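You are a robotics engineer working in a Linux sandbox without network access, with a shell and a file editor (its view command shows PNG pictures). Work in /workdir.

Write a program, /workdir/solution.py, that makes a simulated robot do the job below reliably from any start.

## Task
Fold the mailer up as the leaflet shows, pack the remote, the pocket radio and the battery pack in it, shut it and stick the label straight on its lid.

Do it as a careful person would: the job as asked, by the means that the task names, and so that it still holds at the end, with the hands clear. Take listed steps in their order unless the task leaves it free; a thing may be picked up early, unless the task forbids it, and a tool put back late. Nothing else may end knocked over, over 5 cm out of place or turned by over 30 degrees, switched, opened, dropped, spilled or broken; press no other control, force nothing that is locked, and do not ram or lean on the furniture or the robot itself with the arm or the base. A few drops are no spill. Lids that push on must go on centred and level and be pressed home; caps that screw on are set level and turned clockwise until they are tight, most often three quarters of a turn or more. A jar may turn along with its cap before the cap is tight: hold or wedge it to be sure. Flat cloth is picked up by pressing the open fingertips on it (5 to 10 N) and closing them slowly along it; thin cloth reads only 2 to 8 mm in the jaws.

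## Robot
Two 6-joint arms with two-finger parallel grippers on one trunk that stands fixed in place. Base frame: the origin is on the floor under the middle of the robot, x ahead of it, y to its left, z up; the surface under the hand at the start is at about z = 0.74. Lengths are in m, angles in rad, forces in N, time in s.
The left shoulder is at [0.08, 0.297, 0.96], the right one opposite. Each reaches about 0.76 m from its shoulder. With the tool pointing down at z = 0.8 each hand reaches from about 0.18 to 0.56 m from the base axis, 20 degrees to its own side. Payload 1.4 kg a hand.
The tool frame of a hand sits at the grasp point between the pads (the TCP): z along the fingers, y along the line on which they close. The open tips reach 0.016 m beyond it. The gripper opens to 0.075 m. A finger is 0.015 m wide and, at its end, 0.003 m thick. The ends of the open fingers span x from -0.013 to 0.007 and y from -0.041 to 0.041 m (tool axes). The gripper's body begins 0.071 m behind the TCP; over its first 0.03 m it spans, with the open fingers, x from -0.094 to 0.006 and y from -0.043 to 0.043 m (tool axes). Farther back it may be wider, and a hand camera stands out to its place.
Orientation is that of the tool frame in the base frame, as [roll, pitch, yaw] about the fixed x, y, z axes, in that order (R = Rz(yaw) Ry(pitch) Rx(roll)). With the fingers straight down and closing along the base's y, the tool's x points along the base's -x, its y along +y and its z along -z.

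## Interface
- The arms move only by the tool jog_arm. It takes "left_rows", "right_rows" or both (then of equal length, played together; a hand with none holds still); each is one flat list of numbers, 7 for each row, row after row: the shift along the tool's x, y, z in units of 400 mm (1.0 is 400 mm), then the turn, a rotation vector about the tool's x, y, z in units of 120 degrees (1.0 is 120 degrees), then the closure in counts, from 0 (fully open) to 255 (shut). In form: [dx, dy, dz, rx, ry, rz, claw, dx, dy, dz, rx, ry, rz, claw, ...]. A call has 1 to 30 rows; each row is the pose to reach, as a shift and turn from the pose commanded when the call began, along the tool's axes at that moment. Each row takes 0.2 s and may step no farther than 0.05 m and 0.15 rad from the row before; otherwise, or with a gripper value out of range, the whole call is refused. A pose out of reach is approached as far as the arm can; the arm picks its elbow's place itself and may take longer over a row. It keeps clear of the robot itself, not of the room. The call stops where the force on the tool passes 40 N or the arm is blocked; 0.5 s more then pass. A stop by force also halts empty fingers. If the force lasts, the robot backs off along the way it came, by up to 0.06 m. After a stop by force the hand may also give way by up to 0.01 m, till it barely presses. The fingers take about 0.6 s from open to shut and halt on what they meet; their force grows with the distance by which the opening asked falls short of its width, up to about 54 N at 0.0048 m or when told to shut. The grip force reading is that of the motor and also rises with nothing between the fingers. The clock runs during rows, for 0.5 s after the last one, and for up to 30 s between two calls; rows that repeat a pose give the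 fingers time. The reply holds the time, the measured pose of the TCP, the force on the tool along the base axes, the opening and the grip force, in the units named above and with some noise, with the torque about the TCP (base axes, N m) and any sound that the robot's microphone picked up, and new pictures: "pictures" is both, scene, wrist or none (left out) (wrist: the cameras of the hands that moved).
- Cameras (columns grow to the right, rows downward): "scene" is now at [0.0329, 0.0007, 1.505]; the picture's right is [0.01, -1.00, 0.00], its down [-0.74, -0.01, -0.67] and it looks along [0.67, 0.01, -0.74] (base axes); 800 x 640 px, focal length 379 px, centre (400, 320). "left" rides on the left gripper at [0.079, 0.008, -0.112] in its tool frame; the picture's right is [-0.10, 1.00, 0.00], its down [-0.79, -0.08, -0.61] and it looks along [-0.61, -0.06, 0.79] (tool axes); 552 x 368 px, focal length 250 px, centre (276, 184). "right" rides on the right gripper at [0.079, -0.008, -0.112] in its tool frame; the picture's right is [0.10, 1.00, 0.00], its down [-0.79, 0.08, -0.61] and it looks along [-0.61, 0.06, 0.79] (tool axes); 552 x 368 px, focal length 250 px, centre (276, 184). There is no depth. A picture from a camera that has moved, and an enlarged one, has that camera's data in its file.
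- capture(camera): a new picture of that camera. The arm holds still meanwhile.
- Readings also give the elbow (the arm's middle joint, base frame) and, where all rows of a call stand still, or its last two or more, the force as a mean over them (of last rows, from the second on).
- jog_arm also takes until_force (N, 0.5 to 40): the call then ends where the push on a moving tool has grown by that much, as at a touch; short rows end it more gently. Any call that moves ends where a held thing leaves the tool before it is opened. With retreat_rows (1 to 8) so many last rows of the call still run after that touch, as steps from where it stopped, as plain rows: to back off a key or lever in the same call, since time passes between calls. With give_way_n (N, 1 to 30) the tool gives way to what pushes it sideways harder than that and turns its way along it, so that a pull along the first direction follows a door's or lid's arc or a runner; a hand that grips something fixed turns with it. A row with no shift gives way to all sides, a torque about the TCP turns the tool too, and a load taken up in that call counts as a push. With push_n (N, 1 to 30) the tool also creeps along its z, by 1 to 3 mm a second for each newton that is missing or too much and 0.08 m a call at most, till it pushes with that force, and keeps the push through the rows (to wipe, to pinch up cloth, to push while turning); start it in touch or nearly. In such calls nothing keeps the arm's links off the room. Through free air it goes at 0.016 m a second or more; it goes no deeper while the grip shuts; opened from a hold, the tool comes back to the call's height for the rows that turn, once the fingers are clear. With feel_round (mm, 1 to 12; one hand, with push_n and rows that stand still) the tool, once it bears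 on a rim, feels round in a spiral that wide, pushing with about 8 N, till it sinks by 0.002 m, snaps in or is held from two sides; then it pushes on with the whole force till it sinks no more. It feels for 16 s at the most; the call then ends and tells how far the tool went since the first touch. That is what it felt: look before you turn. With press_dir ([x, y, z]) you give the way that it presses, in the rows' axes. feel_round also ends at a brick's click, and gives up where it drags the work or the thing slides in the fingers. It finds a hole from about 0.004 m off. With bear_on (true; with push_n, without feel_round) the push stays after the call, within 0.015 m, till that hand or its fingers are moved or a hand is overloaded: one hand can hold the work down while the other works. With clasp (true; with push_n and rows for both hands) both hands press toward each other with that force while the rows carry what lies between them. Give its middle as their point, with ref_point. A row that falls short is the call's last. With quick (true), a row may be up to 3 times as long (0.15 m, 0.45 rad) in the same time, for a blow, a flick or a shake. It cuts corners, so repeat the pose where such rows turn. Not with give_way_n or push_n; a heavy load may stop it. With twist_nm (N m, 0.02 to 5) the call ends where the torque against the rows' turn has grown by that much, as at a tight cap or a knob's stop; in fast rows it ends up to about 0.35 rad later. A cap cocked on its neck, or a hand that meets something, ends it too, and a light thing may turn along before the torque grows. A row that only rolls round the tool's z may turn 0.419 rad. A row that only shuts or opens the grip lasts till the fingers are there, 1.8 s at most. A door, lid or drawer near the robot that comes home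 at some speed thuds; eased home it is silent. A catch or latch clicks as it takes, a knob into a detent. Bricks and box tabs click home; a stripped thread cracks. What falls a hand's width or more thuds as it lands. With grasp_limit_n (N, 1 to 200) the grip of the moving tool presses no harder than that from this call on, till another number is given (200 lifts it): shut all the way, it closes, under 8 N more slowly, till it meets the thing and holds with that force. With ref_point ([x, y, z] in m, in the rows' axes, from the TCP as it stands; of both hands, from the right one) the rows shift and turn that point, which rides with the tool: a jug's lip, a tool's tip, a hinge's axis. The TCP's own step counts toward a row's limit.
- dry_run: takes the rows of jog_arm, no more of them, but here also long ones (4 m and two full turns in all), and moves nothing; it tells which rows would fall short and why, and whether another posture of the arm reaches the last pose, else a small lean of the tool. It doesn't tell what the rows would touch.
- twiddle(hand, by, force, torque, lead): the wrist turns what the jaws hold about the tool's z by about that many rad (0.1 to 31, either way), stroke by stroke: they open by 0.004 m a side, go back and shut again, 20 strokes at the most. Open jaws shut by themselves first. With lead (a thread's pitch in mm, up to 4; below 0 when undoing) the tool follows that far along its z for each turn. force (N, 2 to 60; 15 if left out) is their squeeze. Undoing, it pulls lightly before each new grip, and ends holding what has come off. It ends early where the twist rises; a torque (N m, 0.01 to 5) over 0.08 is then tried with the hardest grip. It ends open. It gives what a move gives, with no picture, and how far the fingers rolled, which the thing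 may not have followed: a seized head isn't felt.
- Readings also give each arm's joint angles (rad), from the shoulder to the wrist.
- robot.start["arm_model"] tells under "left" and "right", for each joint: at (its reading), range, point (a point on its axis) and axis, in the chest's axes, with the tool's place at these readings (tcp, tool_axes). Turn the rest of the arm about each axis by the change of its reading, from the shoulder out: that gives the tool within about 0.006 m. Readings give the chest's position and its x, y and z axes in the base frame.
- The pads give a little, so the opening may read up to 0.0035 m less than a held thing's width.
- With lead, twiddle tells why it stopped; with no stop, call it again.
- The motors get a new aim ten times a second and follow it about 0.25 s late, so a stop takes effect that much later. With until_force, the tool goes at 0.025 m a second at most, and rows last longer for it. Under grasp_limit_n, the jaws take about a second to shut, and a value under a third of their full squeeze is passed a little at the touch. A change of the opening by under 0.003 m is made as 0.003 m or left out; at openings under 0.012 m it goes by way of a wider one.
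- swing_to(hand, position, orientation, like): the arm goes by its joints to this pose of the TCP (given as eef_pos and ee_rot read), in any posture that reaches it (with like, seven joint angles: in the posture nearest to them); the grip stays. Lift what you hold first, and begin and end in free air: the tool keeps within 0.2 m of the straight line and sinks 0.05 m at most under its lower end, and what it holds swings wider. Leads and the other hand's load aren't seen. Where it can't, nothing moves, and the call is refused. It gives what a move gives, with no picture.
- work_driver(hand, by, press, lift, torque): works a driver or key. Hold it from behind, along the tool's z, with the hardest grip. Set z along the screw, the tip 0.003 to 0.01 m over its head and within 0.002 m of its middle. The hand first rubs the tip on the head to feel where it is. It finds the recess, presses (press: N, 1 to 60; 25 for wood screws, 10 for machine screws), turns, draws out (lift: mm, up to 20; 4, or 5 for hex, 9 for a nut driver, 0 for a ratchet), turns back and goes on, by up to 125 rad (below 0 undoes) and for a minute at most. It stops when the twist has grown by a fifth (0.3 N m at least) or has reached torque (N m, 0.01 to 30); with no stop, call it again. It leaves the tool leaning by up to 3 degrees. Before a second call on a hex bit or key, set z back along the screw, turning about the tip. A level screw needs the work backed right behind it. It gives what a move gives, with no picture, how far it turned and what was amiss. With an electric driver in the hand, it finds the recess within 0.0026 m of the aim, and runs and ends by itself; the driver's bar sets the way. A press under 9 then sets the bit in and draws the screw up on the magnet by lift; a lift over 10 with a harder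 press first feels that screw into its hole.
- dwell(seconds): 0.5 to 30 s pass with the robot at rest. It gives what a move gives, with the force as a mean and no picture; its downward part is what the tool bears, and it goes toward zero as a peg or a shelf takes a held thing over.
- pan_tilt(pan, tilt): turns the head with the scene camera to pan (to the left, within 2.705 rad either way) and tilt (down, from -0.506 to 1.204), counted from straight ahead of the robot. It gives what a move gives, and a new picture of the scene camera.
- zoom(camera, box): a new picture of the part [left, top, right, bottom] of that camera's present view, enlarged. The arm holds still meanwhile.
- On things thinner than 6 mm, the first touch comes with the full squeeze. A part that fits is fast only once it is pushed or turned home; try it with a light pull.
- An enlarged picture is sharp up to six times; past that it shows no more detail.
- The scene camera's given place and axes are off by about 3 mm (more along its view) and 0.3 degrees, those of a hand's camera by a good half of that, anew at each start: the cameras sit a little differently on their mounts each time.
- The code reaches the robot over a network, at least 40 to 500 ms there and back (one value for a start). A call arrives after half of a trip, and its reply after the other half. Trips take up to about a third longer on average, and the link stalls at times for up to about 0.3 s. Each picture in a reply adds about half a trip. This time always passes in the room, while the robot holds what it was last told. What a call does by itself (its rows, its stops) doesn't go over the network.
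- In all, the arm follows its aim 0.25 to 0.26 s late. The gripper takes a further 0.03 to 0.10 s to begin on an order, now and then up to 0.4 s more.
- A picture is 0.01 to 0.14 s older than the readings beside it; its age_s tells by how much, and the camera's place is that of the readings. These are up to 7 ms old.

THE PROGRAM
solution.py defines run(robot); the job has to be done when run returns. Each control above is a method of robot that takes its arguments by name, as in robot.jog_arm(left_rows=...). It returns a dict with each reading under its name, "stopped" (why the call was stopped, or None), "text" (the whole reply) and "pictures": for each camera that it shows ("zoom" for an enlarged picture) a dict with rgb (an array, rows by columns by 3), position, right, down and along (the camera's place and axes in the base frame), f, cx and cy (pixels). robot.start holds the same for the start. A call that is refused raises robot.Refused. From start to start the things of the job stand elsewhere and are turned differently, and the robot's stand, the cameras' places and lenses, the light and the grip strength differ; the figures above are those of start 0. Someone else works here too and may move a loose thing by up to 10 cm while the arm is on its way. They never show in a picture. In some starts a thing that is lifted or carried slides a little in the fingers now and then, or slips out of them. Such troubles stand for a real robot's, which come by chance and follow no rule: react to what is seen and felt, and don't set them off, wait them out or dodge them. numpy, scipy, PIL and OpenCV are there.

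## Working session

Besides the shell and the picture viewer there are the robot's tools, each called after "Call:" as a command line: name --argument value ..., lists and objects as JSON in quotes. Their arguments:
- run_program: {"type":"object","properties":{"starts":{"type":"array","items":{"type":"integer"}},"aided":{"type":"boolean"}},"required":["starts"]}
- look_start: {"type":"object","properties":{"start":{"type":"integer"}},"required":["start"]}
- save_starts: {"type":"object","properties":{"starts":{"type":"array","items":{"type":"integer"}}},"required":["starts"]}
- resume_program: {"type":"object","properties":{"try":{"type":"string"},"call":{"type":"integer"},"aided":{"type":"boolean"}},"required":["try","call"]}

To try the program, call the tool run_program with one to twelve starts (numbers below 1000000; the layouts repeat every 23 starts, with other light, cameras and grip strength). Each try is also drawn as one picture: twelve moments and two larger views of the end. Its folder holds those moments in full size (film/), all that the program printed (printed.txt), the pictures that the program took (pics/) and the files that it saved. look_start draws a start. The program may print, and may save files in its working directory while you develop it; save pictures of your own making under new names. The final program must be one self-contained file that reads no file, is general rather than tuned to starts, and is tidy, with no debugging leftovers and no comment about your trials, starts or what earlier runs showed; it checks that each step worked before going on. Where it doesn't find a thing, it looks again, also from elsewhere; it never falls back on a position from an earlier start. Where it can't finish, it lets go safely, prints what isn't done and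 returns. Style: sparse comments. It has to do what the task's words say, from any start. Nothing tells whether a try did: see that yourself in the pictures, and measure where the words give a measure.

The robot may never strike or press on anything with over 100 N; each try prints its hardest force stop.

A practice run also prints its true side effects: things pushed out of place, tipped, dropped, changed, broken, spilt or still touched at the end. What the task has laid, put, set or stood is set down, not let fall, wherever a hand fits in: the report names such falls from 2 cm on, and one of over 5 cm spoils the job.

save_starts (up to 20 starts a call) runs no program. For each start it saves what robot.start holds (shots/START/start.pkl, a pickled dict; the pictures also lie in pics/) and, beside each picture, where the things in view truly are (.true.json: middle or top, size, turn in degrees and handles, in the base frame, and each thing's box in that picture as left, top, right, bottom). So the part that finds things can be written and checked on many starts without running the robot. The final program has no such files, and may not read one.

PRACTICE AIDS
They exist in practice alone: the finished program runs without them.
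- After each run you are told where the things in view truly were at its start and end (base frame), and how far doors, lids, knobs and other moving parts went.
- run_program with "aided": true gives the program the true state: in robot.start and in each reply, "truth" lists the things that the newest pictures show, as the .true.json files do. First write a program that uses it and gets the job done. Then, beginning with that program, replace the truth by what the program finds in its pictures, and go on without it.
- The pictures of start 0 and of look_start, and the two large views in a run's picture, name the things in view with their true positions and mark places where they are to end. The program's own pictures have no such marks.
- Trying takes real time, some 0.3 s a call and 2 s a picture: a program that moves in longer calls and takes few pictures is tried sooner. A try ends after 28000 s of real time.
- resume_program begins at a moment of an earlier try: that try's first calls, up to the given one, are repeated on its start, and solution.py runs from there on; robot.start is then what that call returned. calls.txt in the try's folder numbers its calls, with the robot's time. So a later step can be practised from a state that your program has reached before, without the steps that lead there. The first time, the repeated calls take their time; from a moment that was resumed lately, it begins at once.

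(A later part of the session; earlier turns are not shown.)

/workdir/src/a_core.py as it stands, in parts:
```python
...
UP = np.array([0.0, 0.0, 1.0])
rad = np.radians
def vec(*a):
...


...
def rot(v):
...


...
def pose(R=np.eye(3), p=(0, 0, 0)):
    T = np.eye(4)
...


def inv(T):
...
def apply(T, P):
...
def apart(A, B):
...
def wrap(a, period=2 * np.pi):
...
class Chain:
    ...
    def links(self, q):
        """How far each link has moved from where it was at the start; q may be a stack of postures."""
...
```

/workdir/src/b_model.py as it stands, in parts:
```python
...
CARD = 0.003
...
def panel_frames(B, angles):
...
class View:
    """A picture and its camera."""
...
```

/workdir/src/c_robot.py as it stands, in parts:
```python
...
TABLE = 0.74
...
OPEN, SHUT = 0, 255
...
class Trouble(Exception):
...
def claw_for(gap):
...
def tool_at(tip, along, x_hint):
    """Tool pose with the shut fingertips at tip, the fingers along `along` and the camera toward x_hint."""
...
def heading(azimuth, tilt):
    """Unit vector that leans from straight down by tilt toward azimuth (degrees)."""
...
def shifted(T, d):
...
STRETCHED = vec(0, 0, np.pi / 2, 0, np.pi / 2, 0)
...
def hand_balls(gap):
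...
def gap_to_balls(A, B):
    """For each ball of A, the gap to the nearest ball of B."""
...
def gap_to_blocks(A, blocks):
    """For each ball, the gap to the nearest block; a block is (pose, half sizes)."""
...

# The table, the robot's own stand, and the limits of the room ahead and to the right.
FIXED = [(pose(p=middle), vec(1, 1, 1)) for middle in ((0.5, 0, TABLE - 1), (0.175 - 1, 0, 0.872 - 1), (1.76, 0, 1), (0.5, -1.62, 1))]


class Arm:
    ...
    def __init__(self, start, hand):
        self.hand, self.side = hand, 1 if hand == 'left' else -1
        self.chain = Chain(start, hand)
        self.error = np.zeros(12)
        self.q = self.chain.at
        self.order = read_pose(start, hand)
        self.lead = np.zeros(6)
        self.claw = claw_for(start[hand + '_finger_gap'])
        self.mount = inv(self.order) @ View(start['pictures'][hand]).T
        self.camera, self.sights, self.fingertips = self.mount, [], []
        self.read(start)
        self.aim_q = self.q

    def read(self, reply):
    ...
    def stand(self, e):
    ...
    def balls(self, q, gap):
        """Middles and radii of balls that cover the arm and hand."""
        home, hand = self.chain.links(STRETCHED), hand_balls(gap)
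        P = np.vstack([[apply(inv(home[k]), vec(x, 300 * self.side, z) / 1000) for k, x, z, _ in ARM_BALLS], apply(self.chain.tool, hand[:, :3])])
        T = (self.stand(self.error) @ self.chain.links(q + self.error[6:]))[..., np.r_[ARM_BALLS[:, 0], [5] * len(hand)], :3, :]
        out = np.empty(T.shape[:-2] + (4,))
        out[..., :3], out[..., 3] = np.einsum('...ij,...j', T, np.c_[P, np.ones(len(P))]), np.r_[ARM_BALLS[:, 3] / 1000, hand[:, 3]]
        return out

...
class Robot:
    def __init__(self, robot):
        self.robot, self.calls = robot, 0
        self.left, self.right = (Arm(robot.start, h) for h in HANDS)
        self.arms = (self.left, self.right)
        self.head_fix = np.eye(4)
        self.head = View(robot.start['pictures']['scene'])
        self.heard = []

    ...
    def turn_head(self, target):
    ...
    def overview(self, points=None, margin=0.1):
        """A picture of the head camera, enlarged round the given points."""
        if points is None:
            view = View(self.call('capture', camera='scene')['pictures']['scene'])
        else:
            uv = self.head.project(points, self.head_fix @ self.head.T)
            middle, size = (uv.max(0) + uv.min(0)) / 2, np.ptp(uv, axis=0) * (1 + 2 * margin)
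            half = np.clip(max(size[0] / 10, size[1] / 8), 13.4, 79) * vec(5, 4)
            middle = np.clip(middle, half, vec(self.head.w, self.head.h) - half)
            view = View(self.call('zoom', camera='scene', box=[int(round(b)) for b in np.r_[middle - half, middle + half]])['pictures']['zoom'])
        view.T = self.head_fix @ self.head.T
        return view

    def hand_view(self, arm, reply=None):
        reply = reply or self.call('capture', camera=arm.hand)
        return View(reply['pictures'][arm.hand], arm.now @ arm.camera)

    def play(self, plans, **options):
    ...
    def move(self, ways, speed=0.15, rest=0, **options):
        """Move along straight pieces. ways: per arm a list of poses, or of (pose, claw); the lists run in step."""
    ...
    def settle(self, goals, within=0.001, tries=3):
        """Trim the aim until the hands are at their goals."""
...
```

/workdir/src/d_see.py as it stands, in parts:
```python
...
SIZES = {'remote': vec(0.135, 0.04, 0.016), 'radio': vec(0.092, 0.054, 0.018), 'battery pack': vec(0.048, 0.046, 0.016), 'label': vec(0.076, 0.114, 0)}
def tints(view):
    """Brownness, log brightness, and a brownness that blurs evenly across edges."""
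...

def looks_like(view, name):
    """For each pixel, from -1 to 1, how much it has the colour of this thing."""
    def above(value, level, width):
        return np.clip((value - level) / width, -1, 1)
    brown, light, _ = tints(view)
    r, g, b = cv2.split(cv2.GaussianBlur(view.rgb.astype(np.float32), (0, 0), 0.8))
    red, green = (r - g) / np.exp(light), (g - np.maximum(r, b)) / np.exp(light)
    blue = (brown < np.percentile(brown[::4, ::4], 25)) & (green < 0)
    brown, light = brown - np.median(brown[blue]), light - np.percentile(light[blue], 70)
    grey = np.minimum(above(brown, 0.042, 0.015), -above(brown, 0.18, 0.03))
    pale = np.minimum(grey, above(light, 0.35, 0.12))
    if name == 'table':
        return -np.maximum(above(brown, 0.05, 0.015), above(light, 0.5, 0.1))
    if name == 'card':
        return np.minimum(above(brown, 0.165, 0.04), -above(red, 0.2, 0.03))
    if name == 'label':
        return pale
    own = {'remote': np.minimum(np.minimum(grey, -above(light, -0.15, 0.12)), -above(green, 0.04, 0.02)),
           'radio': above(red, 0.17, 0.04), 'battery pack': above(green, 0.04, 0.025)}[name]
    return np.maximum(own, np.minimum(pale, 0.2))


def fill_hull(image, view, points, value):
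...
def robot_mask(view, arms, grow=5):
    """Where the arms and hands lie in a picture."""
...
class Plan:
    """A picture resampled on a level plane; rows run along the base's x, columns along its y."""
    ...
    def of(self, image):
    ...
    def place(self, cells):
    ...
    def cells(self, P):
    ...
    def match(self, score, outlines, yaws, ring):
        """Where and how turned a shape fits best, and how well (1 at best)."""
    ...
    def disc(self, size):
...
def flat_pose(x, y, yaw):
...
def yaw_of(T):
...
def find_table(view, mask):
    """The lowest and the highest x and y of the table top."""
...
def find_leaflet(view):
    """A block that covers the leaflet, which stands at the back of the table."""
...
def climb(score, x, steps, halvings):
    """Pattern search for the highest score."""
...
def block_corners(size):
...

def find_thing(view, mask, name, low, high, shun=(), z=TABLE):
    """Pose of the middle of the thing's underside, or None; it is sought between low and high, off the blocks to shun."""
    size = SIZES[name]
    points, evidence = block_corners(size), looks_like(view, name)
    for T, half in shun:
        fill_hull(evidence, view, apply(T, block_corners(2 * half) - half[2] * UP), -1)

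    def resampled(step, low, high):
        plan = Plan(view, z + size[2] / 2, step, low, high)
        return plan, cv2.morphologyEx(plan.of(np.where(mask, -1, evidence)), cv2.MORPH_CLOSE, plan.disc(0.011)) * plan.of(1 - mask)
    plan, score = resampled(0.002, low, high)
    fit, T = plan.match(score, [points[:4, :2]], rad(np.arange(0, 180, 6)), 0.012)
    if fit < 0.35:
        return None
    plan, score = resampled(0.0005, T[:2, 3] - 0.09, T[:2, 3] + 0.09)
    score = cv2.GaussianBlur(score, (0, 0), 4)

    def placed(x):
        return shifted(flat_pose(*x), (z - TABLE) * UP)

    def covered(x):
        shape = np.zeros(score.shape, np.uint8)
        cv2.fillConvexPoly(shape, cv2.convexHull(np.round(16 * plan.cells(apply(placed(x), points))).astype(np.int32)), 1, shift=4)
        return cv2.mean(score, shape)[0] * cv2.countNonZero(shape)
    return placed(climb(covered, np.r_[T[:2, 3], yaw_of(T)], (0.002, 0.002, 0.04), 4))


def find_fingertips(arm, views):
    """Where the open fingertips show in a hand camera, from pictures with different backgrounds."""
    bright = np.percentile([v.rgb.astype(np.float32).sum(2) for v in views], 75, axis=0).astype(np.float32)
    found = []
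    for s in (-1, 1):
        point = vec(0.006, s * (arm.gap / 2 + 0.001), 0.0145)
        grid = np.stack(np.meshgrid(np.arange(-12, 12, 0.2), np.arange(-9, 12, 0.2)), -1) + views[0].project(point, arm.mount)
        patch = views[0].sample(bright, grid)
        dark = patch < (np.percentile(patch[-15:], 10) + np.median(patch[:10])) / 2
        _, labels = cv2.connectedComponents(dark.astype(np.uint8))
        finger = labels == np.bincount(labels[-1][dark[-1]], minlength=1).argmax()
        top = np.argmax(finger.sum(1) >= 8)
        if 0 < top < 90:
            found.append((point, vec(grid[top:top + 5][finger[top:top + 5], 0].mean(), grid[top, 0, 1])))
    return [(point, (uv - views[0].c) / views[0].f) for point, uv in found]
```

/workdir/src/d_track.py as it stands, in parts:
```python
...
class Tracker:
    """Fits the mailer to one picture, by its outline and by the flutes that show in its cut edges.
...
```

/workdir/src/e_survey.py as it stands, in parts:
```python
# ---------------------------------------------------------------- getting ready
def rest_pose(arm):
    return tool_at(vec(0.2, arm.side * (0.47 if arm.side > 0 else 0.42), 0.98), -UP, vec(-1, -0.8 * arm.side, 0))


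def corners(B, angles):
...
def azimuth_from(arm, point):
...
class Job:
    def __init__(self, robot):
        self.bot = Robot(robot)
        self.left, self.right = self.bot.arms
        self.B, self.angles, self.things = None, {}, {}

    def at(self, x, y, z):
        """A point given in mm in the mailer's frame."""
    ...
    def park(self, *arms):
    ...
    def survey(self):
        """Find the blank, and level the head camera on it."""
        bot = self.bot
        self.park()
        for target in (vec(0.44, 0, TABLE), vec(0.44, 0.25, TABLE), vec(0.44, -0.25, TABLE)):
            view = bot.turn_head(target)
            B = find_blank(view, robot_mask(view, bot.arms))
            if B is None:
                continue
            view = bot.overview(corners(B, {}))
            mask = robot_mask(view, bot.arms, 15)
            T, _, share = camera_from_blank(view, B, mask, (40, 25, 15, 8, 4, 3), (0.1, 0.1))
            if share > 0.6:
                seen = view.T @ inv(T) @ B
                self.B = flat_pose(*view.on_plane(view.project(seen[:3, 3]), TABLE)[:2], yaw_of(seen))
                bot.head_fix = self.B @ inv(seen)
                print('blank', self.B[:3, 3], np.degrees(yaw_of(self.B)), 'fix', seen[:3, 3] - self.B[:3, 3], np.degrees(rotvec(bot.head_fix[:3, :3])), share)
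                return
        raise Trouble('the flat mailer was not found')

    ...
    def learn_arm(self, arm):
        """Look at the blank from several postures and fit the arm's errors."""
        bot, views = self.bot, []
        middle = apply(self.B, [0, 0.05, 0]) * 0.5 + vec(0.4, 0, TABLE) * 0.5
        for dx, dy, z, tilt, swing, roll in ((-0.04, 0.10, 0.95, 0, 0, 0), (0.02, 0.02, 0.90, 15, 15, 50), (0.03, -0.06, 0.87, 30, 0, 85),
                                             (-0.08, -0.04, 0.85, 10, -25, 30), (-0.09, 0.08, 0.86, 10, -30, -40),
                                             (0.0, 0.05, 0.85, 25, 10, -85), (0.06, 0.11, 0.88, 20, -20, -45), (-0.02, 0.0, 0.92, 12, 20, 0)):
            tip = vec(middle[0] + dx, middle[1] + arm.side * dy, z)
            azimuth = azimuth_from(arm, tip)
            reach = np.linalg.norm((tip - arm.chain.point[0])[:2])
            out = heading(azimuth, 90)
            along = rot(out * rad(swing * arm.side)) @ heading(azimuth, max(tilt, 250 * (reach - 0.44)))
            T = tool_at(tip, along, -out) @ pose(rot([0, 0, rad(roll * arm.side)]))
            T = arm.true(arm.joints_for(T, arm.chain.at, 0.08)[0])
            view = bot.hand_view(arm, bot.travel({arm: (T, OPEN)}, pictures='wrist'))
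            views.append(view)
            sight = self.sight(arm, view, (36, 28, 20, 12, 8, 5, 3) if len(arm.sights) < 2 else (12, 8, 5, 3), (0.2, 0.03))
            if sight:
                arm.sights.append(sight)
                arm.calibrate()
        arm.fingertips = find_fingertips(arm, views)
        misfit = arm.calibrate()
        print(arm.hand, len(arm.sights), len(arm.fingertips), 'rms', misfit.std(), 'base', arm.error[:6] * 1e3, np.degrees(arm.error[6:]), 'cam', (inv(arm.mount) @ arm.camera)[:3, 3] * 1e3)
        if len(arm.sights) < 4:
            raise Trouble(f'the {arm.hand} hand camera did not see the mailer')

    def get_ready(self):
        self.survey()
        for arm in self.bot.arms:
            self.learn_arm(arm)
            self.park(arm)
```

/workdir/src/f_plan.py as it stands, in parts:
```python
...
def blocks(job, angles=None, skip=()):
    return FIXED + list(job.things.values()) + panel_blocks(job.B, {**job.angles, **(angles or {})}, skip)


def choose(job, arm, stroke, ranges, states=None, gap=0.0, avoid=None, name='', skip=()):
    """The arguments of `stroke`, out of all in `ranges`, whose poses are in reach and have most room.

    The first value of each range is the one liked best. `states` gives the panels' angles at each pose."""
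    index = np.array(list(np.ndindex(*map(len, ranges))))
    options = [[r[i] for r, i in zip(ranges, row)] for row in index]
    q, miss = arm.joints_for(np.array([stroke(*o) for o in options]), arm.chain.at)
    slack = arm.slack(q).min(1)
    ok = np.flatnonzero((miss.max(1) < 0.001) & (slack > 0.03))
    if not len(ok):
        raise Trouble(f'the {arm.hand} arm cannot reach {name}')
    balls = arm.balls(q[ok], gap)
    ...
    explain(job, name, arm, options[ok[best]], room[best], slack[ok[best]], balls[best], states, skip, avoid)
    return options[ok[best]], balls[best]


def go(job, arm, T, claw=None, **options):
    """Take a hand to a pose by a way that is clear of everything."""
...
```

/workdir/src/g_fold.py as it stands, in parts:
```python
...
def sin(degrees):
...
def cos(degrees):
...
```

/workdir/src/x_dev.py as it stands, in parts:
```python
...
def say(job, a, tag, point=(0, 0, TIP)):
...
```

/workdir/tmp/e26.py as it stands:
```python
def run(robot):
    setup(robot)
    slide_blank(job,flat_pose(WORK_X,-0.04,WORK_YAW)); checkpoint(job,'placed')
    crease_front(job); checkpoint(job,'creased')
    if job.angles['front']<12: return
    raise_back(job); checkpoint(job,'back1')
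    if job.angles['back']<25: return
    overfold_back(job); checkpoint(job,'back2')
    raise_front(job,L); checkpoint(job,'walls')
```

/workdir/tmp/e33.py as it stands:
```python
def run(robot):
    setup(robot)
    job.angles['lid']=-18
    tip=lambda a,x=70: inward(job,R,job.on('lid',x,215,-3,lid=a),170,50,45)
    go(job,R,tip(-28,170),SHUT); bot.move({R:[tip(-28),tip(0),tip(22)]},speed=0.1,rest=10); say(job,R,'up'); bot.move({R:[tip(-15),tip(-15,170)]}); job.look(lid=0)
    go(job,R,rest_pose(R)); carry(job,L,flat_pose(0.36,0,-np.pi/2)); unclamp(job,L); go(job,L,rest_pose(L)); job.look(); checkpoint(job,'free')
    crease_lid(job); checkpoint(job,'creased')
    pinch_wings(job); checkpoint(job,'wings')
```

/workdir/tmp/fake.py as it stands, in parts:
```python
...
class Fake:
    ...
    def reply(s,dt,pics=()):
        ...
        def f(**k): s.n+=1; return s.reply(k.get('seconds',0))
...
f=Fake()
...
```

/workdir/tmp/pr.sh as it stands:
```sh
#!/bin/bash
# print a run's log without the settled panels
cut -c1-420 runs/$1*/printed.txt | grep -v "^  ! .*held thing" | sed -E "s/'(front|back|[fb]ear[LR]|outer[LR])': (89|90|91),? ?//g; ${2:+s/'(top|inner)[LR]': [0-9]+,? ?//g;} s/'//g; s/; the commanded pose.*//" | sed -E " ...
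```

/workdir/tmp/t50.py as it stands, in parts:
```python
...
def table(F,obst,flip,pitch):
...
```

```bash
cd /workdir; python3 - <<'EOF'
s=open('src/d_see.py').read()
s=s.replace('''    blue = (brown < np.percentile(brown[::4, ::4], 25)) & (green < 0)
    brown, light = brown - np.median(brown[blue]), light - np.percentile(light[blue], 70)
''','''    brown, light = brown - view.table[0], light - view.table[1]
''')
s=s.replace('''def looks_like(view''','''def table_tint(views):
    """Brownness and brightness of the table, the bluest thing in these pictures."""
    brown, light = (np.array([tints(v)[k][::4, ::4] for v in views]) for k in (0, 1))
    blue = brown < np.percentile(brown, 15)
    blue = brown < np.median(brown[blue]) + 0.03
    return np.median(brown[blue]), np.median(light[blue])


def looks_like(view''')
old=s[s.index('def find_thing'):s.index('def find_fingertips')]
new='''def find_thing(view, mask, name, low, high, shun=(), z=TABLE):
    """Pose of the middle of the thing's underside, or None; it is sought between low and high, off the blocks to shun."""
    size = SIZES[name]
    points, evidence = block_corners(size), looks_like(view, name)
    for T, half in shun:
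        fill_hull(evidence, view, apply(T, block_corners(2 * half) - half[2] * UP), -1)

    def resampled(step, low, high):
        plan = Plan(view, z + size[2] / 2, step, low, high)
        seen = plan.of(1 - mask)
        return plan, cv2.morphologyEx(plan.of(np.where(mask, -1, evidence)), cv2.MORPH_CLOSE, plan.disc(0.011)) * seen, seen

    def placed(x):
        return shifted(flat_pose(*x), (z - TABLE) * UP)

    def outline(x):
        shape = np.zeros(score.shape, np.uint8)
        return cv2.fillConvexPoly(shape, cv2.convexHull(np.round(16 * plan.cells(apply(placed(x), points))).astype(np.int32)), 1, shift=4)

    def covered(x):
        shape = outline(x)
        return cv2.mean(score, shape)[0] * cv2.countNonZero(shape)
    plan, score, _ = resampled(0.002, low, high)
    T = plan.match(score, [points[:4, :2]], rad(np.arange(0, 180, 6)), 0.012)[1]
    plan, score, seen = resampled(0.0005, T[:2, 3] - 0.09, T[:2, 3] + 0.09)
    score = cv2.GaussianBlur(score, (0, 0), 4)
    x = climb(covered, np.r_[T[:2, 3], yaw_of(T)], (0.002, 0.002, 0.04), 4)
    shape = outline(x)
    ring = cv2.dilate(shape, plan.disc(0.024)) - shape
    within, around = (cv2.mean(score, m)[0] / (cv2.mean(seen, m)[0] + 0.01) for m in (shape, ring))
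    return placed(x) if cv2.mean(seen, shape)[0] > 0.35 and within > 0.35 and around < -0.3 else None


'''
s=s.replace(old,new)
open('src/d_see.py','w').write(s)

s=open('src/c_robot.py').read()
s=s.replace('''        self.camera, self.sights, self.fingertips = self.mount, [], []
''','''        self.camera, self.sights, self.fingertips, self.table = self.mount, [], [], None
        self.load = np.zeros((0, 4))
''')
s=s.replace("home, hand = self.chain.links(STRETCHED), hand_balls(gap)","home, hand = self.chain.links(STRETCHED), np.vstack([hand_balls(gap), self.load])")
s=s.replace('''        self.head_fix = np.eye(4)
''','''        self.head_fix, self.table = np.eye(4), None
''')
s=s.replace('''        view.T = self.head_fix @ self.head.T
''','''        view.T, view.table = self.head_fix @ self.head.T, self.table
''')
s=s.replace('''        return View(reply['pictures'][arm.hand], arm.now @ arm.camera)
''','''        view = View(reply['pictures'][arm.hand], arm.now @ arm.camera)
        view.table = arm.table
        return view
''')
s=s.replace('''# The table, the robot's own stand, and the limits of the room ahead and to the right.
FIXED = [(pose(p=middle), vec(1, 1, 1)) for middle in ((0.5, 0, TABLE - 1), (0.175 - 1, 0, 0.872 - 1), (1.76, 0, 1), (0.5, -1.62, 1))]
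''','''# The table and the robot's own stand.
FIXED = [(pose(p=middle), vec(1, 1, 1)) for middle in ((0.5, 0, TABLE - 1), (0.175 - 1, 0, 0.872 - 1))]
''')
open('src/c_robot.py','w').write(s)

s=open('src/e_survey.py').read()
s=s.replace('''        self.B, self.angles, self.things = None, {}, {}
''','''        self.B, self.angles, self.locked, self.holder = None, dict.fromkeys(FOLDS, 0.0), set(), None
        self.things, self.places = {}, {}
''')
s=s.replace('''            view = bot.turn_head(target)
            B =''','''            view = bot.turn_head(target)
            view.table = bot.table = table_tint([view])
            B =''')
s=s.replace('''        arm.fingertips = find_fingertips(arm, views)
''','''        arm.fingertips, arm.table = find_fingertips(arm, views), table_tint(views)
''')
old=s[s.index('    def get_ready'):]
new='''    def measure_room(self):
        """The table's edges, the wall at its right end, and the leaflet."""
        view = self.bot.overview()
        self.low, self.high = find_table(view, robot_mask(view, self.bot.arms))
        self.things['wall'] = pose(p=(0.5, self.low[1] - 1.01, 1)), vec(1, 1, 1)
        self.things['leaflet'] = find_leaflet(view) or (pose(p=(1.78, 0, 1)), vec(1, 1, 1))

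    def get_ready(self):
        self.survey()
        self.measure_room()
        for name in ('label', *PACKING):
            self.search(name)
        for arm in self.bot.arms:
            self.learn_arm(arm)
            self.park(arm)

    def note(self, name, F):
        """Keep a thing's place, and the block that the hands must avoid."""
        if name == 'label':
            F = F @ pose(rot([0, 0, np.pi * (F[0, 1] < 0)]))
            self.things['feeder'] = F @ pose(p=(0, 0.027, -FEEDER[2] / 2)), FEEDER / 2
        else:
            self.things[name] = F @ pose(p=SIZES[name] * UP / 2), SIZES[name] / 2
        self.places[name] = F
        return F

    def spot(self, view, name, near=None, z=None):
        """Find a thing in a picture: anywhere on the table, or near a place."""
        low, high = self.low, np.minimum(self.high, [0.85, 1])
        if near is not None:
            low, high = np.maximum(low, near[:2] - 0.17), np.minimum(high, near[:2] + 0.17)
        shun = [self.things[n] for n in ('leaflet', 'feeder')[:1 + (name != 'label')] if n in self.things and self.things[n][1][0] < 0.5]
        z = z or TABLE + FEEDER[2] * (name == 'label')
        return find_thing(view, robot_mask(view, self.bot.arms, 6), name, low, high, shun, z)

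    def free_view(self):
        for arm in self.bot.arms:
            if arm is not self.holder and apart(arm.now, rest_pose(arm))[0] > 0.05:
                go(self, arm, rest_pose(arm))

    def search(self, name):
        """Look for a thing from above; failing that with the hands away, and then by a hand camera."""
        bot, arm = self.bot, self.right if name == 'label' else self.left
        middle = vec(0.48, 0.3 * arm.side, TABLE)

        def views():
            half = middle + block_corners(vec(0.5, 0.7, 0))
            yield bot.overview(half, 0)
            self.free_view()
            yield bot.overview(half, 0)
            yield bot.overview()
            for dy in (0, 0.15, -0.15):
                go(self, arm, tool_at(middle + vec(-0.1, dy, 0.22), heading(0, 50), UP), OPEN)
                yield bot.hand_view(arm)
        for view in views():
            F = self.spot(view, name)
            if F is not None:
                return self.note(name, F)
        raise Trouble(f'the {name} was not found')

    def look(self, **expected):
        """Fit the mailer anew. The folds named have just been worked on and should be near the angles given."""
        bot = self.bot
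        self.angles.update(expected)
        prior = np.r_[self.B[:2, 3], yaw_of(self.B), rad([self.angles[n] for n in FOLDS])]
        spread = np.r_[0.02, 0.02, 0.1, rad([0.5 if n in self.locked else 14 if n in expected else 6 if abs(self.angles[n]) > 8 or n == 'lid' else 2 for n in FOLDS])]
        for attempt, (margin, reach, turns) in enumerate(((0.1, 0.03, 1), (0.1, 0.05, 3), (0.45, 0.13, 12))):
            if attempt:
                self.free_view()
                spread = spread * np.r_[2, 2, 2, [1.5] * len(FOLDS)]
            view = bot.overview(corners(self.B, self.angles), margin)
            x, doubt, share = Tracker(view, robot_mask(view, bot.arms, 4), self.at(0, 0, 40)).fit(prior, spread, reach, 0.05 * np.arange(-turns, turns + 1))
            doubt = dict(zip(['x', 'y', 'yaw'] + FOLDS, doubt))
            clear = max(doubt['x'], doubt['y']) < 0.0015 and all(doubt[n] < rad(4) for n in expected if n[:3] not in ('top', 'inn'))
            if share > (0.72, 0.65, 0.55)[attempt] and (clear or attempt):
                break
        else:
            raise Trouble('the mailer is not seen as it should be')
        self.B, self.angles = flat_pose(*x[:3]), dict(zip(FOLDS, np.degrees(x[3:])))
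        audit(self, view, prior, expected, share, attempt)
'''
s=s.replace(old,new)
s=s.replace('''def rest_pose(arm):''','''FEEDER = vec(0.12, 0.118, 0.075)


def rest_pose(arm):''')
open('src/e_survey.py','w').write(s)

s=open('src/f_plan.py').read()
s=s.replace("avoid=None, name='', skip=()):","avoid=None, name='', skip=(), least=-0.03):")
s=s.replace('''    return options[ok[best]], balls[best]
''','''    if room[best] < least:
        raise Trouble(f'the {arm.hand} hand has no room at {name}')
    return options[ok[best]], balls[best]
''')
s=s.replace("return FIXED + list(job.things.values()) + panel","return FIXED + [block for name, block in job.things.items() if name not in skip] + panel")
open('src/f_plan.py','w').write(s)
EOF
cat > src/i_pack.py <<'EOF'


# ---------------------------------------------------------------- the things to pack
# Where each thing goes in the box (mm), and how far the hand leans toward the front to keep off the walls.
PACKING = {'remote': (0, 39, 16), 'battery pack': (52, -22, -10), 'radio': (-28, -22, -14)}


def thing_grip(F, pitch, flip, at, above=0.0):
    """The pose that holds a thing lying at F by its long sides."""
    along = vec(sin(pitch), 0, -cos(pitch))
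    T = tool_at(vec(at, 0, 0.003 + 0.0065 * abs(sin(pitch))), along, flip * np.cross(along, vec(0, 1, 0)))
    return shifted(F @ T, above * UP)


def plan_shift(job, name, goal):
    """How to take a thing so that it can be set down at the goal: the turn of its frame in the grasp, and the grip."""
    size, F = SIZES[name], job.places[name]

    def turn(quarters, lean, skew):
        return pose(p=size[1] / 2 * abs(sin(lean)) * UP / 2) @ pose(rot([0, 0, rad(90 * quarters + skew)]) @ rot([rad(lean), 0, 0]))

    def stroke(quarters, lean, skew, *grip):
        return [thing_grip(G, *grip, h) for G, h in ((F @ turn(quarters, lean, skew), 0.06), (F @ turn(quarters, lean, skew), 0), (goal, 0.1), (goal, 0))]
    quarters = (0, 1, 2, 3) if size[0] < 0.06 else (0, 2)
    for leans, skews, ats in (((0,), (0,), (0,)), ((0, 10, -10), (0, 14, -14), (0, -0.2 * size[0], 0.2 * size[0]))):
        try:
            option, _ = choose(job, job.left, stroke, (quarters, leans, skews, (0, 12, -12, 24, -24, 34, -34, 43, -43), (1, -1), ats),
                               gap=size[1] + 0.012, name='the ' + name, skip=[name], least=-0.008)
            return turn(*option[:3]), option[3:]
        except Trouble:
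            pass
    return None, None


def draw_near(job, name):
    """A fingertip behind one end of a thing draws that end toward the shoulder."""
    arm, size, F = job.left, SIZES[name], job.places[name]
    away = np.sign(F[:3, 1] @ (F[:3, 3] - arm.chain.point[0]))

    def stroke(end, tilt, roll):
        tip = apply(F, [end * (size[0] / 2 - 0.016), away * (size[1] / 2 + 0.008 + size[2] * sin(tilt) / cos(tilt)), 0.006])
        azimuth = azimuth_from(arm, tip)
        T = tool_at(tip, heading(azimuth, tilt), heading(azimuth, tilt - 90)) @ pose(rot([0, 0, rad(roll)]))
        return [shifted(T, up * UP - back * heading(azimuth, 90)) for back, up in ((0, 0.035), (0, 0), (0.075, 0), (0.065, 0.04))]
    option, _ = choose(job, arm, stroke, ((1, -1, 0), (30, 15, 38, 46, 54), (0, 90, -90)), name='the ' + name, skip=[name])
    way = stroke(*option)
    go(job, arm, way[0], SHUT)
    job.bot.move({arm: way[1:]}, speed=0.08)


def holds(arm, name):
    return abs(arm.gap + 0.001 - SIZES[name][1]) < 0.007


def take(job, name, goal):
    """Pick a thing up; gives its grip, or None if it has to be looked for again."""
    bot, arm, size = job.bot, job.left, SIZES[name]
    turn, grip = plan_shift(job, name, goal)
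    if grip is None:
        draw_near(job, name)
        return None
    F = job.places[name]
    view = bot.hand_view(arm, go(job, arm, thing_grip(F @ turn, *grip, 0.06), claw_for(min(0.075, size[1] + 0.026)), pictures='wrist'))
    seen = job.spot(view, name, F[:3, 3])
    audit_thing(job, view, name, seen)
    if seen is not None:
        spin = wrap(yaw_of(seen) - yaw_of(F), np.pi / 2 if size[0] < 0.06 else np.pi)
        if np.linalg.norm(seen[:3, 3] - F[:3, 3]) > 0.015 or abs(spin) > rad(12):
            return None
        F = flat_pose(*seen[:2, 3], yaw_of(F) + spin / 2)
    bot.move({arm: [thing_grip(F @ turn, *grip, h) for h in (0.025, 0.001)]}, speed=0.1)
    bot.settle({arm: thing_grip(F @ turn, *grip)}, 0.002, 1)
    bot.grip({arm: SHUT}, grasp_limit_n=35)
    say(job, arm, f'gripped {name} {arm.gap}')
    if not holds(arm, name):
        bot.grip({arm: OPEN})
    bot.move({arm: thing_grip(F @ turn, *grip, 0.035)}, speed=0.1)
    return grip if holds(arm, name) else None


def set_down(job, name, goal, grip, height):
    """Carry the held thing over the goal, see how it sits in the fingers, and set it down."""
    bot, arm, size = job.bot, job.left, SIZES[name]
    in_hand, radius = inv(thing_grip(np.eye(4), *grip)), size[2] / 2 + 0.002
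    arm.load = np.c_[apply(in_hand, [(x * (size[0] / 2 - radius), y * (size[1] / 2 - radius), size[2] / 2) for x in (-1, -0.5, 0, 0.5, 1) for y in (-1, 1)]), [radius] * 10]
    del job.things[name]
    try:
        view = bot.hand_view(arm, go(job, arm, thing_grip(goal, *grip, height), pictures='wrist'))
    finally:
        arm.load = np.zeros((0, 4))
    if holds(arm, name):
        F = arm.now @ in_hand
        view.T = flat_pose(0, 0, 0) @ inv(F) @ view.T
        view.T[:2, 3] += F[:2, 3]
        seen = find_thing(view, cv2.dilate(robot_mask(bot.hand_view(arm, bot.reply), [arm], 0), np.ones((5, 5))), name, F[:2, 3] - 0.12, F[:2, 3] + 0.12)
        slid = 0 if seen is None else np.clip(seen[0, 3] - F[0, 3], -0.04, 0.04)
        audit_thing(job, view, name, seen, slid)
        grip = (*grip[:2], grip[2] - slid)
        bot.move({arm: [thing_grip(goal, *grip, h) for h in (height - 0.01, 0.02)]}, speed=0.1)
        bot.settle({arm: thing_grip(goal, *grip, 0.018)}, 0.002, 1)
        bot.move({arm: shifted(arm.aim, -0.02 * UP)}, speed=0.04, rest=1)
        say(job, arm, f'set {name} {arm.gap}')
    bot.move({arm: (shifted(arm.now, 0.001 * UP), claw_for(size[1] + 0.009))}, rest=3)
    bot.move({arm: [shifted(arm.aim, h * UP) for h in (0.025, height)]}, speed=0.1)


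def parking_places(job, name, busy):
    """Free places on the table, the handiest first."""
    size, F, shoulder = SIZES[name], job.places[name], job.left.chain.point[0]
    outline = np.array([(x, y, 0) for x in np.linspace(-0.5, 0.5, 5) for y in (-0.5, 0.5)]) * size
    others, found = [block for n, block in job.things.items() if n != name], []
    for x in np.arange(0.3, 0.58, 0.02):
        for y in np.arange(0.1, job.high[1], 0.02):
            for yaw in rad([0, 45, 90, 135]):
                P = apply(flat_pose(x, y, yaw), outline)
                balls = np.c_[P + 0.005 * UP, np.zeros(len(P))]
                room = min((P[:, :2] - job.low).min() - 0.025, (job.high - P[:, :2]).min() - 0.025, gap_to_blocks(balls, others).min() - 0.035, gap_to_balls(balls, busy).min() - 0.008)
                reach = np.hypot(x - shoulder[0], y - shoulder[1])
                found.append((-30 * min(room, 0) + 4 * max(reach - 0.42, 0) + np.hypot(x - F[0, 3], y - F[1, 3]) + 0.03 * abs(wrap(yaw - yaw_of(F), np.pi)), x, y, yaw))
    return [flat_pose(*f[1:]) for f in sorted(found)[:12]]


def in_the_way(job, name, busy):
    return gap_to_blocks(busy, [job.things[name]]).min() < 0


def clear_away(job, busy):
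    """Move the things out of the space that `busy` fills with balls."""
    for name in sorted(PACKING, key=lambda n: -job.places[n][1, 3]):
        for attempt in range(7):
            if not in_the_way(job, name, busy):
                break
            goal = parking_places(job, name, busy)[attempt // 2]
            grip = take(job, name, goal)
            if grip:
                set_down(job, name, goal, grip, 0.045)
                job.note(name, goal)
            job.free_view()
            job.search(name)
        else:
            raise Trouble(f'the {name} could not be moved out of the way')


def in_box(job, name):
    """Where the thing lies in the box, in the mailer's frame; None if it is not seen there."""
    view = job.bot.overview(corners(job.B, job.angles))
    mask = robot_mask(view, job.bot.arms)
    fill_hull(mask, view, apply(panel_frames(job.B, job.angles)['front'], PLATES[1]), 1)
    F = find_thing(view, mask, name, job.B[:2, 3] - 0.12, job.B[:2, 3] + 0.12, z=TABLE + CARD)
    audit_thing(job, view, name, F)
    if F is not None and (abs(apply(inv(job.B), F[:3, 3])[:2]) < (0.09, 0.06)).all():
        return inv(job.B) @ job.note(name, F)


def pack(job, name):
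    x, y, lean = PACKING[name]
    for _ in range(6):
        job.search(name)
        goal = job.B @ pose(rot([rad(lean), 0, 0]), (x / 1000, y / 1000, CARD + SIZES[name][1] / 2 * abs(sin(lean))))
        grip = take(job, name, goal)
        if grip:
            set_down(job, name, goal, grip, 0.095)
        job.free_view()
        job.look()
        if in_box(job, name) is not None:
            return
    raise Trouble(f'the {name} is not in the mailer')
EOF
cat tmp/fake.py
```

```text
"""kinematic dry run of solution.py:  python3 tmp/fake.py"""
import sys,os,pickle,numpy as np
src=open('/workdir/solution.py').read()
os.makedirs('/tmp/fake',exist_ok=True); os.chdir('/tmp/fake')
G={}; exec(src,G); globals().update({k:v for k,v in G.items() if not k.startswith('__')})
class Refused(Exception): pass
class Fake:
    Refused=Refused
    def __init__(s):
        s.start={}; j=restore(s); s.job=j
        s.order={a.hand:a.order.copy() for a in j.bot.arms}; s.q={a.hand:a.q.copy() for a in j.bot.arms}; s.claw={a.hand:a.claw for a in j.bot.arms}
        s.arms={a.hand:a for a in j.bot.arms}; s.t=0; s.n=j.bot.calls; s.log=[]; s.start=s.reply(0)
    def reply(s,dt,pics=()):
        s.t+=dt+0.3; r=dict(clock=s.t,stopped=None,text='',pictures={})
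        for h in HANDS:
            T=s.arms[h].chain.frames(s.q[h])[0]
            r[h+'_eef_pos']=T[:3,3].tolist(); r[h+'_ee_rot']=Rotation.from_matrix(T[:3,:3]).as_euler('xyz').tolist()
            r[h+'_joint angles']=np.insert(s.q[h],2,0).tolist(); r[h+'_finger_gap']=round(0.075*(1-s.claw[h]/255),4); r[h+'_wrist_force']=[0,0,0]; r[h+'_gripper_force']=0
        for k in ('scene','zoom','left','right'):
            r['pictures'][k]=dict(rgb=np.zeros((640,800,3),np.uint8),f=379,cx=400,cy=320,position=[0.03,0,1.5],right=[0,-1,0],down=[-.74,0,-.67],along=[.67,0,-.74])
        return r
    def check(s):
        out=[]
        for h in HANDS:
            a=s.arms[h]; T=a.true(s.q[h]); z=min(apply(T,x)[:,2].min() for x in hand_hulls(0.075*(1-s.claw[h]/255))[1:2]+hand_hulls(0.075*(1-s.claw[h]/255))[3:])
            r=a.chain.range; out+=[(z-TABLE)*1e3,np.minimum(s.q[h]-r[:,0],r[:,1]-s.q[h]).min()]
        A,B=(s.arms[h].balls(s.q[h],0.075*(1-s.claw[h]/255)) for h in HANDS); out+=[1e3*gap_to_balls(A,B).min(),1e3*min(gap_to_blocks(A,FIXED[1:]).min(),gap_to_blocks(B,FIXED[1:]).min())]
        s.log.append((s.n,dict(s.q),dict(s.claw)))
        return out
    def jog_arm(s,**k):
        s.n+=1; rows={h:np.reshape(k[h+'_rows'],(-1,7)) for h in HANDS if h+'_rows' in k}; n=len(next(iter(rows.values()))); assert n<=30
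        O=dict(s.order); C=[]
        for i in range(n):
            for h,r in rows.items():
                T=O[h]@pose(rot(r[i,3:6]*rad(120)),r[i,:3]*0.4); d,a=apart(T,s.order[h])
                if d>0.05 or a>0.15: print('   FAKE refused step',h,i,d,a)
                s.order[h]=T; s.q[h],m=s.arms[h].chain.solve(T,s.q[h]); s.claw[h]=r[i,6]
                if m>0.002: print('   FAKE miss',h,i,m)
            C.append(s.check())
        c=np.min(C,0); bad=min(c[0],c[2])<-75 or min(c[1],c[3])<0.02 or c[4:].min()<2
        if bad or '-v' in sys.argv: print('   call',s.n,'rows',n,'zbody L %.0f R %.0f  jmargin L %.2f R %.2f'%(c[0],c[2],c[1],c[3]),'clear',c[4:].round(0),'<<<<<<' if bad else '')
        return s.reply(0.2*n+0.5)
    def swing_to(s,hand,position,orientation,like):
        s.n+=1; s.order[hand]=pose(Rotation.from_euler('xyz',orientation).as_matrix(),position); q0=s.q[hand]; q1=np.array(like)[Chain.JOINTS]; C=[]
        for t in np.linspace(0,1,12): s.q[hand]=q0+(q1-q0)*t; C.append(s.check())
        print('   call',s.n,'swing',np.min(C,0).round(2)); return s.reply(2)
    def __getattr__(s,name):
        if name.startswith('_'): raise AttributeError
        def f(**k): s.n+=1; return s.reply(k.get('seconds',0))
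        return f
f=Fake()
try: G['run'](f)
finally: print('sim time',f.t); pickle.dump(f.log,open('log.pkl','wb'))
```

```bash
cd /workdir; cut -c1-200 runs/029_start5/printed.txt | head -50
```

```text
slide {'left': array([-0.16 , -0.04 ,  0.003]), 'right': array([ 0.18 , -0.02 ,  0.003])} 4 [ 0.39 -0.04] -90.0
24 down l [-159.7  -43.7    1.8] aim [-162.9  -41.9   -6.2] F [ 1.1 -0.4  8.7] (0.365, -0.052, -82.0, 0) {} 
24 down r [178.3 -23.6   2.6] aim [179.7 -25.8  -5.7] F [-0.1 -2.   7.4] (0.365, -0.052, -82.0, 0) {} 
25 slid l [-173.8    6.8    2.4] aim [-175.8   20.5   -5.7] F [-0.2 -3.2  3.8] (0.379, -0.042, -87.0, 0) {} 
   lag [ 0.2949 -1.8914  0.5586]
25 slid r [166.  -24.5   2.6] aim [156.  -29.6  -5.5] F [ 2.1 -0.8  4.5] (0.379, -0.042, -87.0, 0) {} 
   lag [ 2.5194 -1.1453  0.3954]
27 LOOK 0  {}
slide {'left': array([-0.14 , -0.06 ,  0.003]), 'right': array([ 0.2  , -0.02 ,  0.003])} 3 [ 0.39 -0.04] -90.0
30 down l [-140.5  -62.2    2.1] aim [-142.9  -62.4   -6.7] F [-1.5 -2.4  7. ] (0.379, -0.042, -87.0, 0) {} 
30 down r [201.4 -23.6   2.7] aim [200.  -25.8  -5.6] F [ 0.2 -5.2  8.4] (0.379, -0.042, -87.0, 0) {} 
31 slid l [-145.6  -44.7    2.4] aim [-147.4  -30.8   -5.5] F [-1.3 -4.5  3.2] (0.384, -0.041, -89.0, 0) {} 
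   lag [ 1.0101 -1.8741  0.6137]
31 slid r [197.2 -25.1   2.7] aim [193.5 -40.   -6.1] F [0.9 2.8 6.4] (0.384, -0.041, -89.0, 0) {} 
   lag [ 1.9972 -0.7246  0.3063]
33 LOOK 1  {}
CHECKPOINT placed call 33 clock None
  choose the front wall left [20, 92, 36] room 10 slack 0.41
38 above r [ 37.4 -97.   10.3] aim [ 36.7 -96.5  11.5] F [-1.3  1.4  0.7] (0.384, -0.041, -89.0, 0) {} 
38 waiting l [-110.9 -105.9   13.8] aim [-106.7  -99.8   12.1] F [-8.8 -6.7 15.8] (0.384, -0.041, -89.0, 0) {} 
39 pressed r [  38.  -104.2    1.2] aim [  65.7 -136.3  -24.2] F [ 1.6  2.9 21.1] (0.384, -0.041, -89.0, 0) {} 
40 squeezed 0.0556 r [  39.1 -108.3    0.6] aim [  65.7 -136.3  -24.2] F [ 1.1 -3.4 22.2] (0.38, -0.041, -89.0, 0) {} 
41 lifted 0.0351 r [  40.3 -100.2    8.9] aim [  55.8 -114.2  -15.8] F [-0.3  1.5 15.8] (0.377, -0.041, -89.0, 0) {} 
42 taken 0.0027 l [-89.6 -45.   48.7] aim [-90.  -46.   48.1] F [-0.8 -0.5 -0.4] (0.374, -0.043, -90.0, 0) {} 
43 opened l [-89.6 -45.   48.7] aim [-90.  -46.   48.1] F [ 0.   0.2 -0.3] (0.373, -0.043, -91.0, 0) {} 
44 stroke l [-89.5 -26.1  79.5] aim [-90.3 -26.5  78.6] F [-0.  -1.6 -1.5] (0.373, -0.043, -91.0, 0) {} 
44 holder r [  41.1 -125.    11.8] aim [  60.8 -133.1  -19.1] F [ 1.4 -3.6 21.6] (0.373, -0.043, -91.0, 0) {} 
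48 LOOK 2 front {}
CHECKPOINT creased call 48 clock None
```

```bash
cd /workdir; cat tmp/e24.py tmp/e26.py tmp/e33.py 2>/dev/null | head -90; ls -t tmp/e*.py | head -16 | tr '\n' ' '; tmp/pr.sh 047 1 | grep -E "tuck|shut|waited|choose the lid" | cut -c1-200
```

```text
def setup(robot):
    global job,bot,L,R,W
    job=restore(robot)
    bot,L,R=job.bot,job.left,job.right
    W=lambda *f: job.B[:3,:3]@vec(*f)
    if not getattr(job,'things',None):
        job.things={n:(pose(rot([0,0,rad(a)]),c),vec(*s)/2) for n,c,s,a in (('feeder',(0.622,-0.303,0.777),(0.12,0.118,0.075),-107),
           ('remote',(0.586,0.256,0.748),(0.135,0.04,0.016),99),('radio',(0.322,0.414,0.749),(0.092,0.054,0.018),83),('battery',(0.488,0.218,0.748),(0.048,0.046,0.016),-44))}
    sync()
NAMES={'front wall':'front','back wall':'back','lid':'lid','tuck flap':'flap'}
for _s,_S in (('left','L'),('right','R')):
    for _a,_b in (('front ear','fear'),('back ear','bear'),('lid wing','wing'),('outer wall','outer'),('wall top','top'),('inner wall','inner')): NAMES[_s+' '+_a]=_b+_S
def sync(**fake):
    follow(job)
    job.angles.update(fake)
    for n,t in truth(bot.reply).items():
        if n in NAMES and 'now' in t: job.angles[NAMES[n]]=t['now']
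def angles_of(reply):
    return {NAMES[n]:t['now'] for n,t in truth(reply).items() if n in NAMES and abs(t.get('now',0))>0.5}
def hold(arm,xs,ys,azs,avoid,states=None,f=17,claw=SHUT,tilts=(35,20,45,10),rolls=(0,180,-30,30,-60,60,-90,90),name='hold',first=None):
    st=states or [None]
    o,_=choose(job,arm,lambda x,y,a,t,r:[job.tool((x,y,5),a,t,r)]*len(st),(xs,ys,azs,tilts,rolls),st,0.075*(1-claw/255),avoid,name)
    H=arm.held=job.tool((o[0],o[1],5),*o[2:])
    go_both(job,{arm:(shifted(H,0.025*UP),claw),**({other(job,arm):first} if first else {})})
    bot.move({arm:[shifted(H,0.007*UP),arm.pressing(H,W(0,0,-2)),arm.pressing(H,W(0,0,-f))]},speed=0.1); say(job,arm,name)
def let_go(arm,lift=0.025):
    bot.move({arm:[arm.held,shifted(arm.held,lift*UP)]})
def park(*arms):
    for a in arms: go(job,a,rest_pose(a))
def pinch_lift(arm,edge,az,length,roll,squeeze=16,press=22,steps=(8,16,24)):
    d=heading(az,90); edge=vec(*edge,0); b=edge+75*d+3*UP
    def g(a,tilt,gap=75):
        return job.tool(a+gap/2*(d*np.cos(rad(tilt))+UP*np.sin(rad(tilt))),az,tilt,roll)
    s=np.sign(g(edge,0)[:3,1]@W(*(-d))); pt=lambda:(0,s*arm.gap/2,TIP)
    P=lambda p: job.at(*p)
    go(job,arm,g(edge-7*d+30*UP,8),OPEN); bot.move({arm:g(edge-7*d+9*UP,8)}); bot.settle({arm:g(edge-7*d+9*UP,8)},0.002,1)
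    bot.move({arm:[arm.pressing(g(edge-7*d,8),W(0,0,-2),P(edge)),arm.pressing(g(edge+3*d,8),W(0,0,-2)+W(*d),P(edge))]},speed=0.04); say(job,arm,'touch',pt())
    edge=edge+3*d; b=b+3*d
    bot.move({arm:[arm.pressing(g(edge,2.3),W(0,0,-3)),arm.pressing(g(edge,2.3),W(0,0,-press))]},speed=0.08); say(job,arm,'press',pt())
    bot.grip({arm:SHUT},grasp_limit_n=squeeze); say(job,arm,f'squeeze {arm.gap} {bot.reply[arm.hand+"_gripper_force"]}',pt())
    for th in steps:
        a=edge+length*(d-d*np.cos(rad(th))+UP*np.sin(rad(th))); v=b-a
        T=g(a,np.degrees(np.arctan2(v[2],v@d)),np.linalg.norm(v))
        bot.move({arm:arm.pressing(T,W(0,0,-press),P(b))},speed=0.03); say(job,arm,f'th {th} {arm.gap}',pt())
        if 0<arm.gap<0.05: break
    bot.move({arm:(T,SHUT)}); bot.grip({arm:OPEN},grasp_limit_n=200)
    bot.move({arm:[shifted(T,W(*(-0.012*d+0.015*UP))),g(edge+70*UP,0)]}); say(job,arm,'off'); sync()
def on(panel,x,y,z,**angles):
    return apply(panel_frames(np.eye(4),{**job.angles,**angles})[panel],vec(x,y,z)/1000)*1000
def normal(panel,**angles):
    return panel_frames(job.B,{**job.angles,**angles})[panel][:3,2]
def mirror(s,az,roll=None):
    return (az if s<0 else 180-az) if roll is None else ((az,roll) if s<0 else (180-az,-roll))
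def fold_ear(name,s):
    arm=L if s<0 else R; hand=other(job,arm); ear=name+('L' if s<0 else 'R'); t=-1 if name=='fear' else 1
    def tip(e,a0,a1,tilt,roll):
        az,roll=mirror(s,-t*np.interp(e,(0,150),(a0,a1)),roll)
        return job.tool(on(ear,s*148,t*90,-4,**{ear:e}),az,tilt,roll)
    E=(-12,0,30,60,90,120,150)
    o,swept=choose(job,arm,lambda *o:[tip(e,*o) for e in E],((40,25,10,-5),(-20,-35,0,-50),(45,35,55,63),(-90,-45,0,-135,180)),[{ear:max(e,0)} for e in E],0,name=ear)
    hold(hand,(s*40,s*15,-s*10),(0,-t*20),[mirror(-s,a) for a in (0,20,40,-20)],swept,[{ear:e} for e in (0,90,150)],tilts=(20,35,10),first=(tip(-20,*o),SHUT))
    for e in (30,60,90,120,150):
        bot.move({arm:[arm.pressing(tip(k,*o),(3.5-k/100)*normal(ear,**{ear:k})) for k in (e-15,e)]},speed=0.12); say(job,arm,f'{ear} {e}')
    look(job,ear,(s*80,t*40,30),0.12)
    bot.move({arm:[tip(e,*o) for e in (135,120,100,80,60,45)]}); say(job,arm,'back'); sync(**{ear:85})
    let_go(hand)
def clamp(arm,x=20,wall=62):
    s=1 if arm is R else -1
    C=lambda dy,z: job.tool((s*x,-64+dy,z),180*(s>0),30,0)
    dy=-33*np.cos(rad(wall))
    go(job,arm,C(dy,80),OPEN)
    bot.move({arm:[C(dy,14),(C(dy,11),claw_for(0.045))]}); 
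    bot.move({arm:(C(0,10),SHUT)},speed=0.02,rest=6,grasp_limit_n=35); say(job,arm,f'clamped {arm.gap}')
    arm.held=C(0,6)
    bot.move({arm:arm.pressing(arm.held,W(0,0,-15))},speed=0.1); say(job,arm,'pressed')
def run(robot):
    setup(robot); s=1; arm=R; S='R'
    let_go(L); sync()
    clamp(L); sync(front=90)
    def tip(o,f,r,tilt,gap=0):
        ang=dict(outerR=o,topR=f/2,innerR=f/2)
        T=job.tool(on('innerR',168+r,0,-3,**ang) if r>0 else on('outerR',168+r,0,-3,**ang),180-tilt/4,tilt,90)
        return finger_pose(job,T,gap,(-1,0,0))
    U=lambda x,z: job.tool((x,0,z),165.5,58,90)
    go(job,arm,U(260,16),SHUT)
    tilted=job.B@hinge(vec(-0.238,0,0),vec(0,-1,0),rad(7))@inv(job.B)@L.held
    bot.move({L:[L.held,tilted]}); say(job,L,'tilted')
    bot.move({arm:[U(245,10),U(210,10)]},speed=0.08); say(job,arm,'under')
    bot.move({L:[L.held,L.pressing(L.held,W(0,0,-15))]},speed=0.1); say(job,L,'down'); sync()
    checkpoint(job,'under')
tmp/e38.py tmp/e37.py tmp/e36.py tmp/e35.py tmp/e34.py tmp/e33.py tmp/e32.py tmp/e31.py tmp/e30.py tmp/e29.py tmp/e28.py tmp/e27.py tmp/e26.py tmp/e25.py tmp/e25b.py tmp/e24.py   choose the lid right [30, 0] room 16 slack 0.28
312 tuck 0 60 0.0378 r [  3.6  43.9 206.3] aim [  6.2  42.6 197.8] F [-3.2  4.3  4.9] (0.404, -0.002, -92.0, 0) {flap: 63, lid: 6, wingR: 91, wingL: 87, } 
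313 tuck 0 75 0.0408 r [  4.1  34.7 190.9] aim [ 11.6  35.7 175.6] F [ 2.2 -3.   3.8] (0.404, -0.002, -92.0, 0) {flap: 82, lid: 10, wingR: 91, wingL: 87, } 
314 tuck 0 90 0.044 r [  5.2  24.  174.5] aim [ 15.7  30.9 156.8] F [-1.3 -2.   5.9] (0.404, -0.002, -92.0, 0) {flap: 98, lid: 17, wingR: 91, wingL: 87, } 
315 tuck 0 105 0.044 r [  5.4  19.9 161.8] aim [ 16.3  30.5 145.5] F [-4.4  4.8  6.9] (0.404, -0.002, -92.0, 0) {flap: 114, lid: 22, wingR: 91, wingL: 87, } 
316 tuck 5 116 0.0413 r [  6.6   4.8 147.2] aim [ 17.2  15.9 133.9] F [-1.6  0.2  4.7] (0.406, -0.003, -92.0, 0) {flap: 115, lid: 29, wingR: 91, wingL: 87, } 
317 tuck 20 116 0.0416 r [  5.4 -12.1 133.8] aim [ 20.8 -20.7 117.7] F [-3.1  2.   5.7] (0.406, -0.003, -92.0, 0) {flap: 114, lid: 40, wingR: 91, wingL: 87, } 
318 tuck 35 116 0.0418 r [  6.6 -25.9 115.3] aim [ 24.6 -36.7  98.8] F [-2.4  2.2  3.6] (0.406, -0.003, -92.0, 0) {flap: 112, lid: 53, wingR: 91, wingL: 88, } 
319 tuck 50 116 0.0451 r [  8.2 -33.6 101.7] aim [ 27.3 -46.2  76.5] F [-1.3  0.4  8.8] (0.409, -0.006, -92.0, 0) {flap: 103, lid: 62, wingR: 91, wingL: 88, } 
320 tuck 62 116 0.0491 r [  1.3 -25.5  97. ] aim [ 28.8 -48.5  57.5] F [ 2.2 -1.5 13.3] (0.421, 0.0, -91.0, 0) {flap: 102, lid: 62, wingR: 91, wingL: 88, } 
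321 tuck 70 114 0.0497 r [ 14.  -33.2  60.5] aim [ 29.4 -48.3  45. ] F [-2.2  1.3  0.4] (0.423, -0.011, -90.0, 0) {flap: 93, lid: 86, wingR: 91, wingL: 89, } 
323 shut 72 0.0599 r [ 11.  -62.4  63.2] aim [ 12.6 -62.2  64. ] F [ 0.9  0.1 -2. ] (0.409, -0.011, -91.0, 0) {flap: 93, lid: 86, wingR: 91, wingL: 89, } 
324 shut 80 0.0721 r [ 10.6 -67.8  56.4] aim [ 16.  -75.2  48.8] F [ 0.9 -0.8  4.1] (0.409, -0.011, -91.0, 0) {flap: 91, lid: 89, wingR: 91, wingL: 89, } 
325 shut 88 0.0718 r [  7.4 -66.1  53.4] aim [ 19.2 -80.8  36.8] F [ 3.  -4.   8.4] (0.412, -0.009, -91.0, 0) {flap: 88, lid: 92, wingR: 91, wingL: 89, } 
326 shut 91 0.0721 r [  5.8 -65.9  52.1] aim [ 32.9 -94.   18.2] F [ 2.1 -2.5 12.3] (0.413, -0.007, -91.0, 0) {flap: 88, lid: 92, wingR: 91, wingL: 89, } 
327 waited r [  5.7 -65.8  52.1] aim [ 32.9 -94.   18.2] F [ 2.7 -3.6 15.6] (0.413, -0.007, -91.0, 0) {flap: 88, lid: 92, wingR: 91, wingL: 89, } 
CHECKPOINT shut call 331 clock None
```

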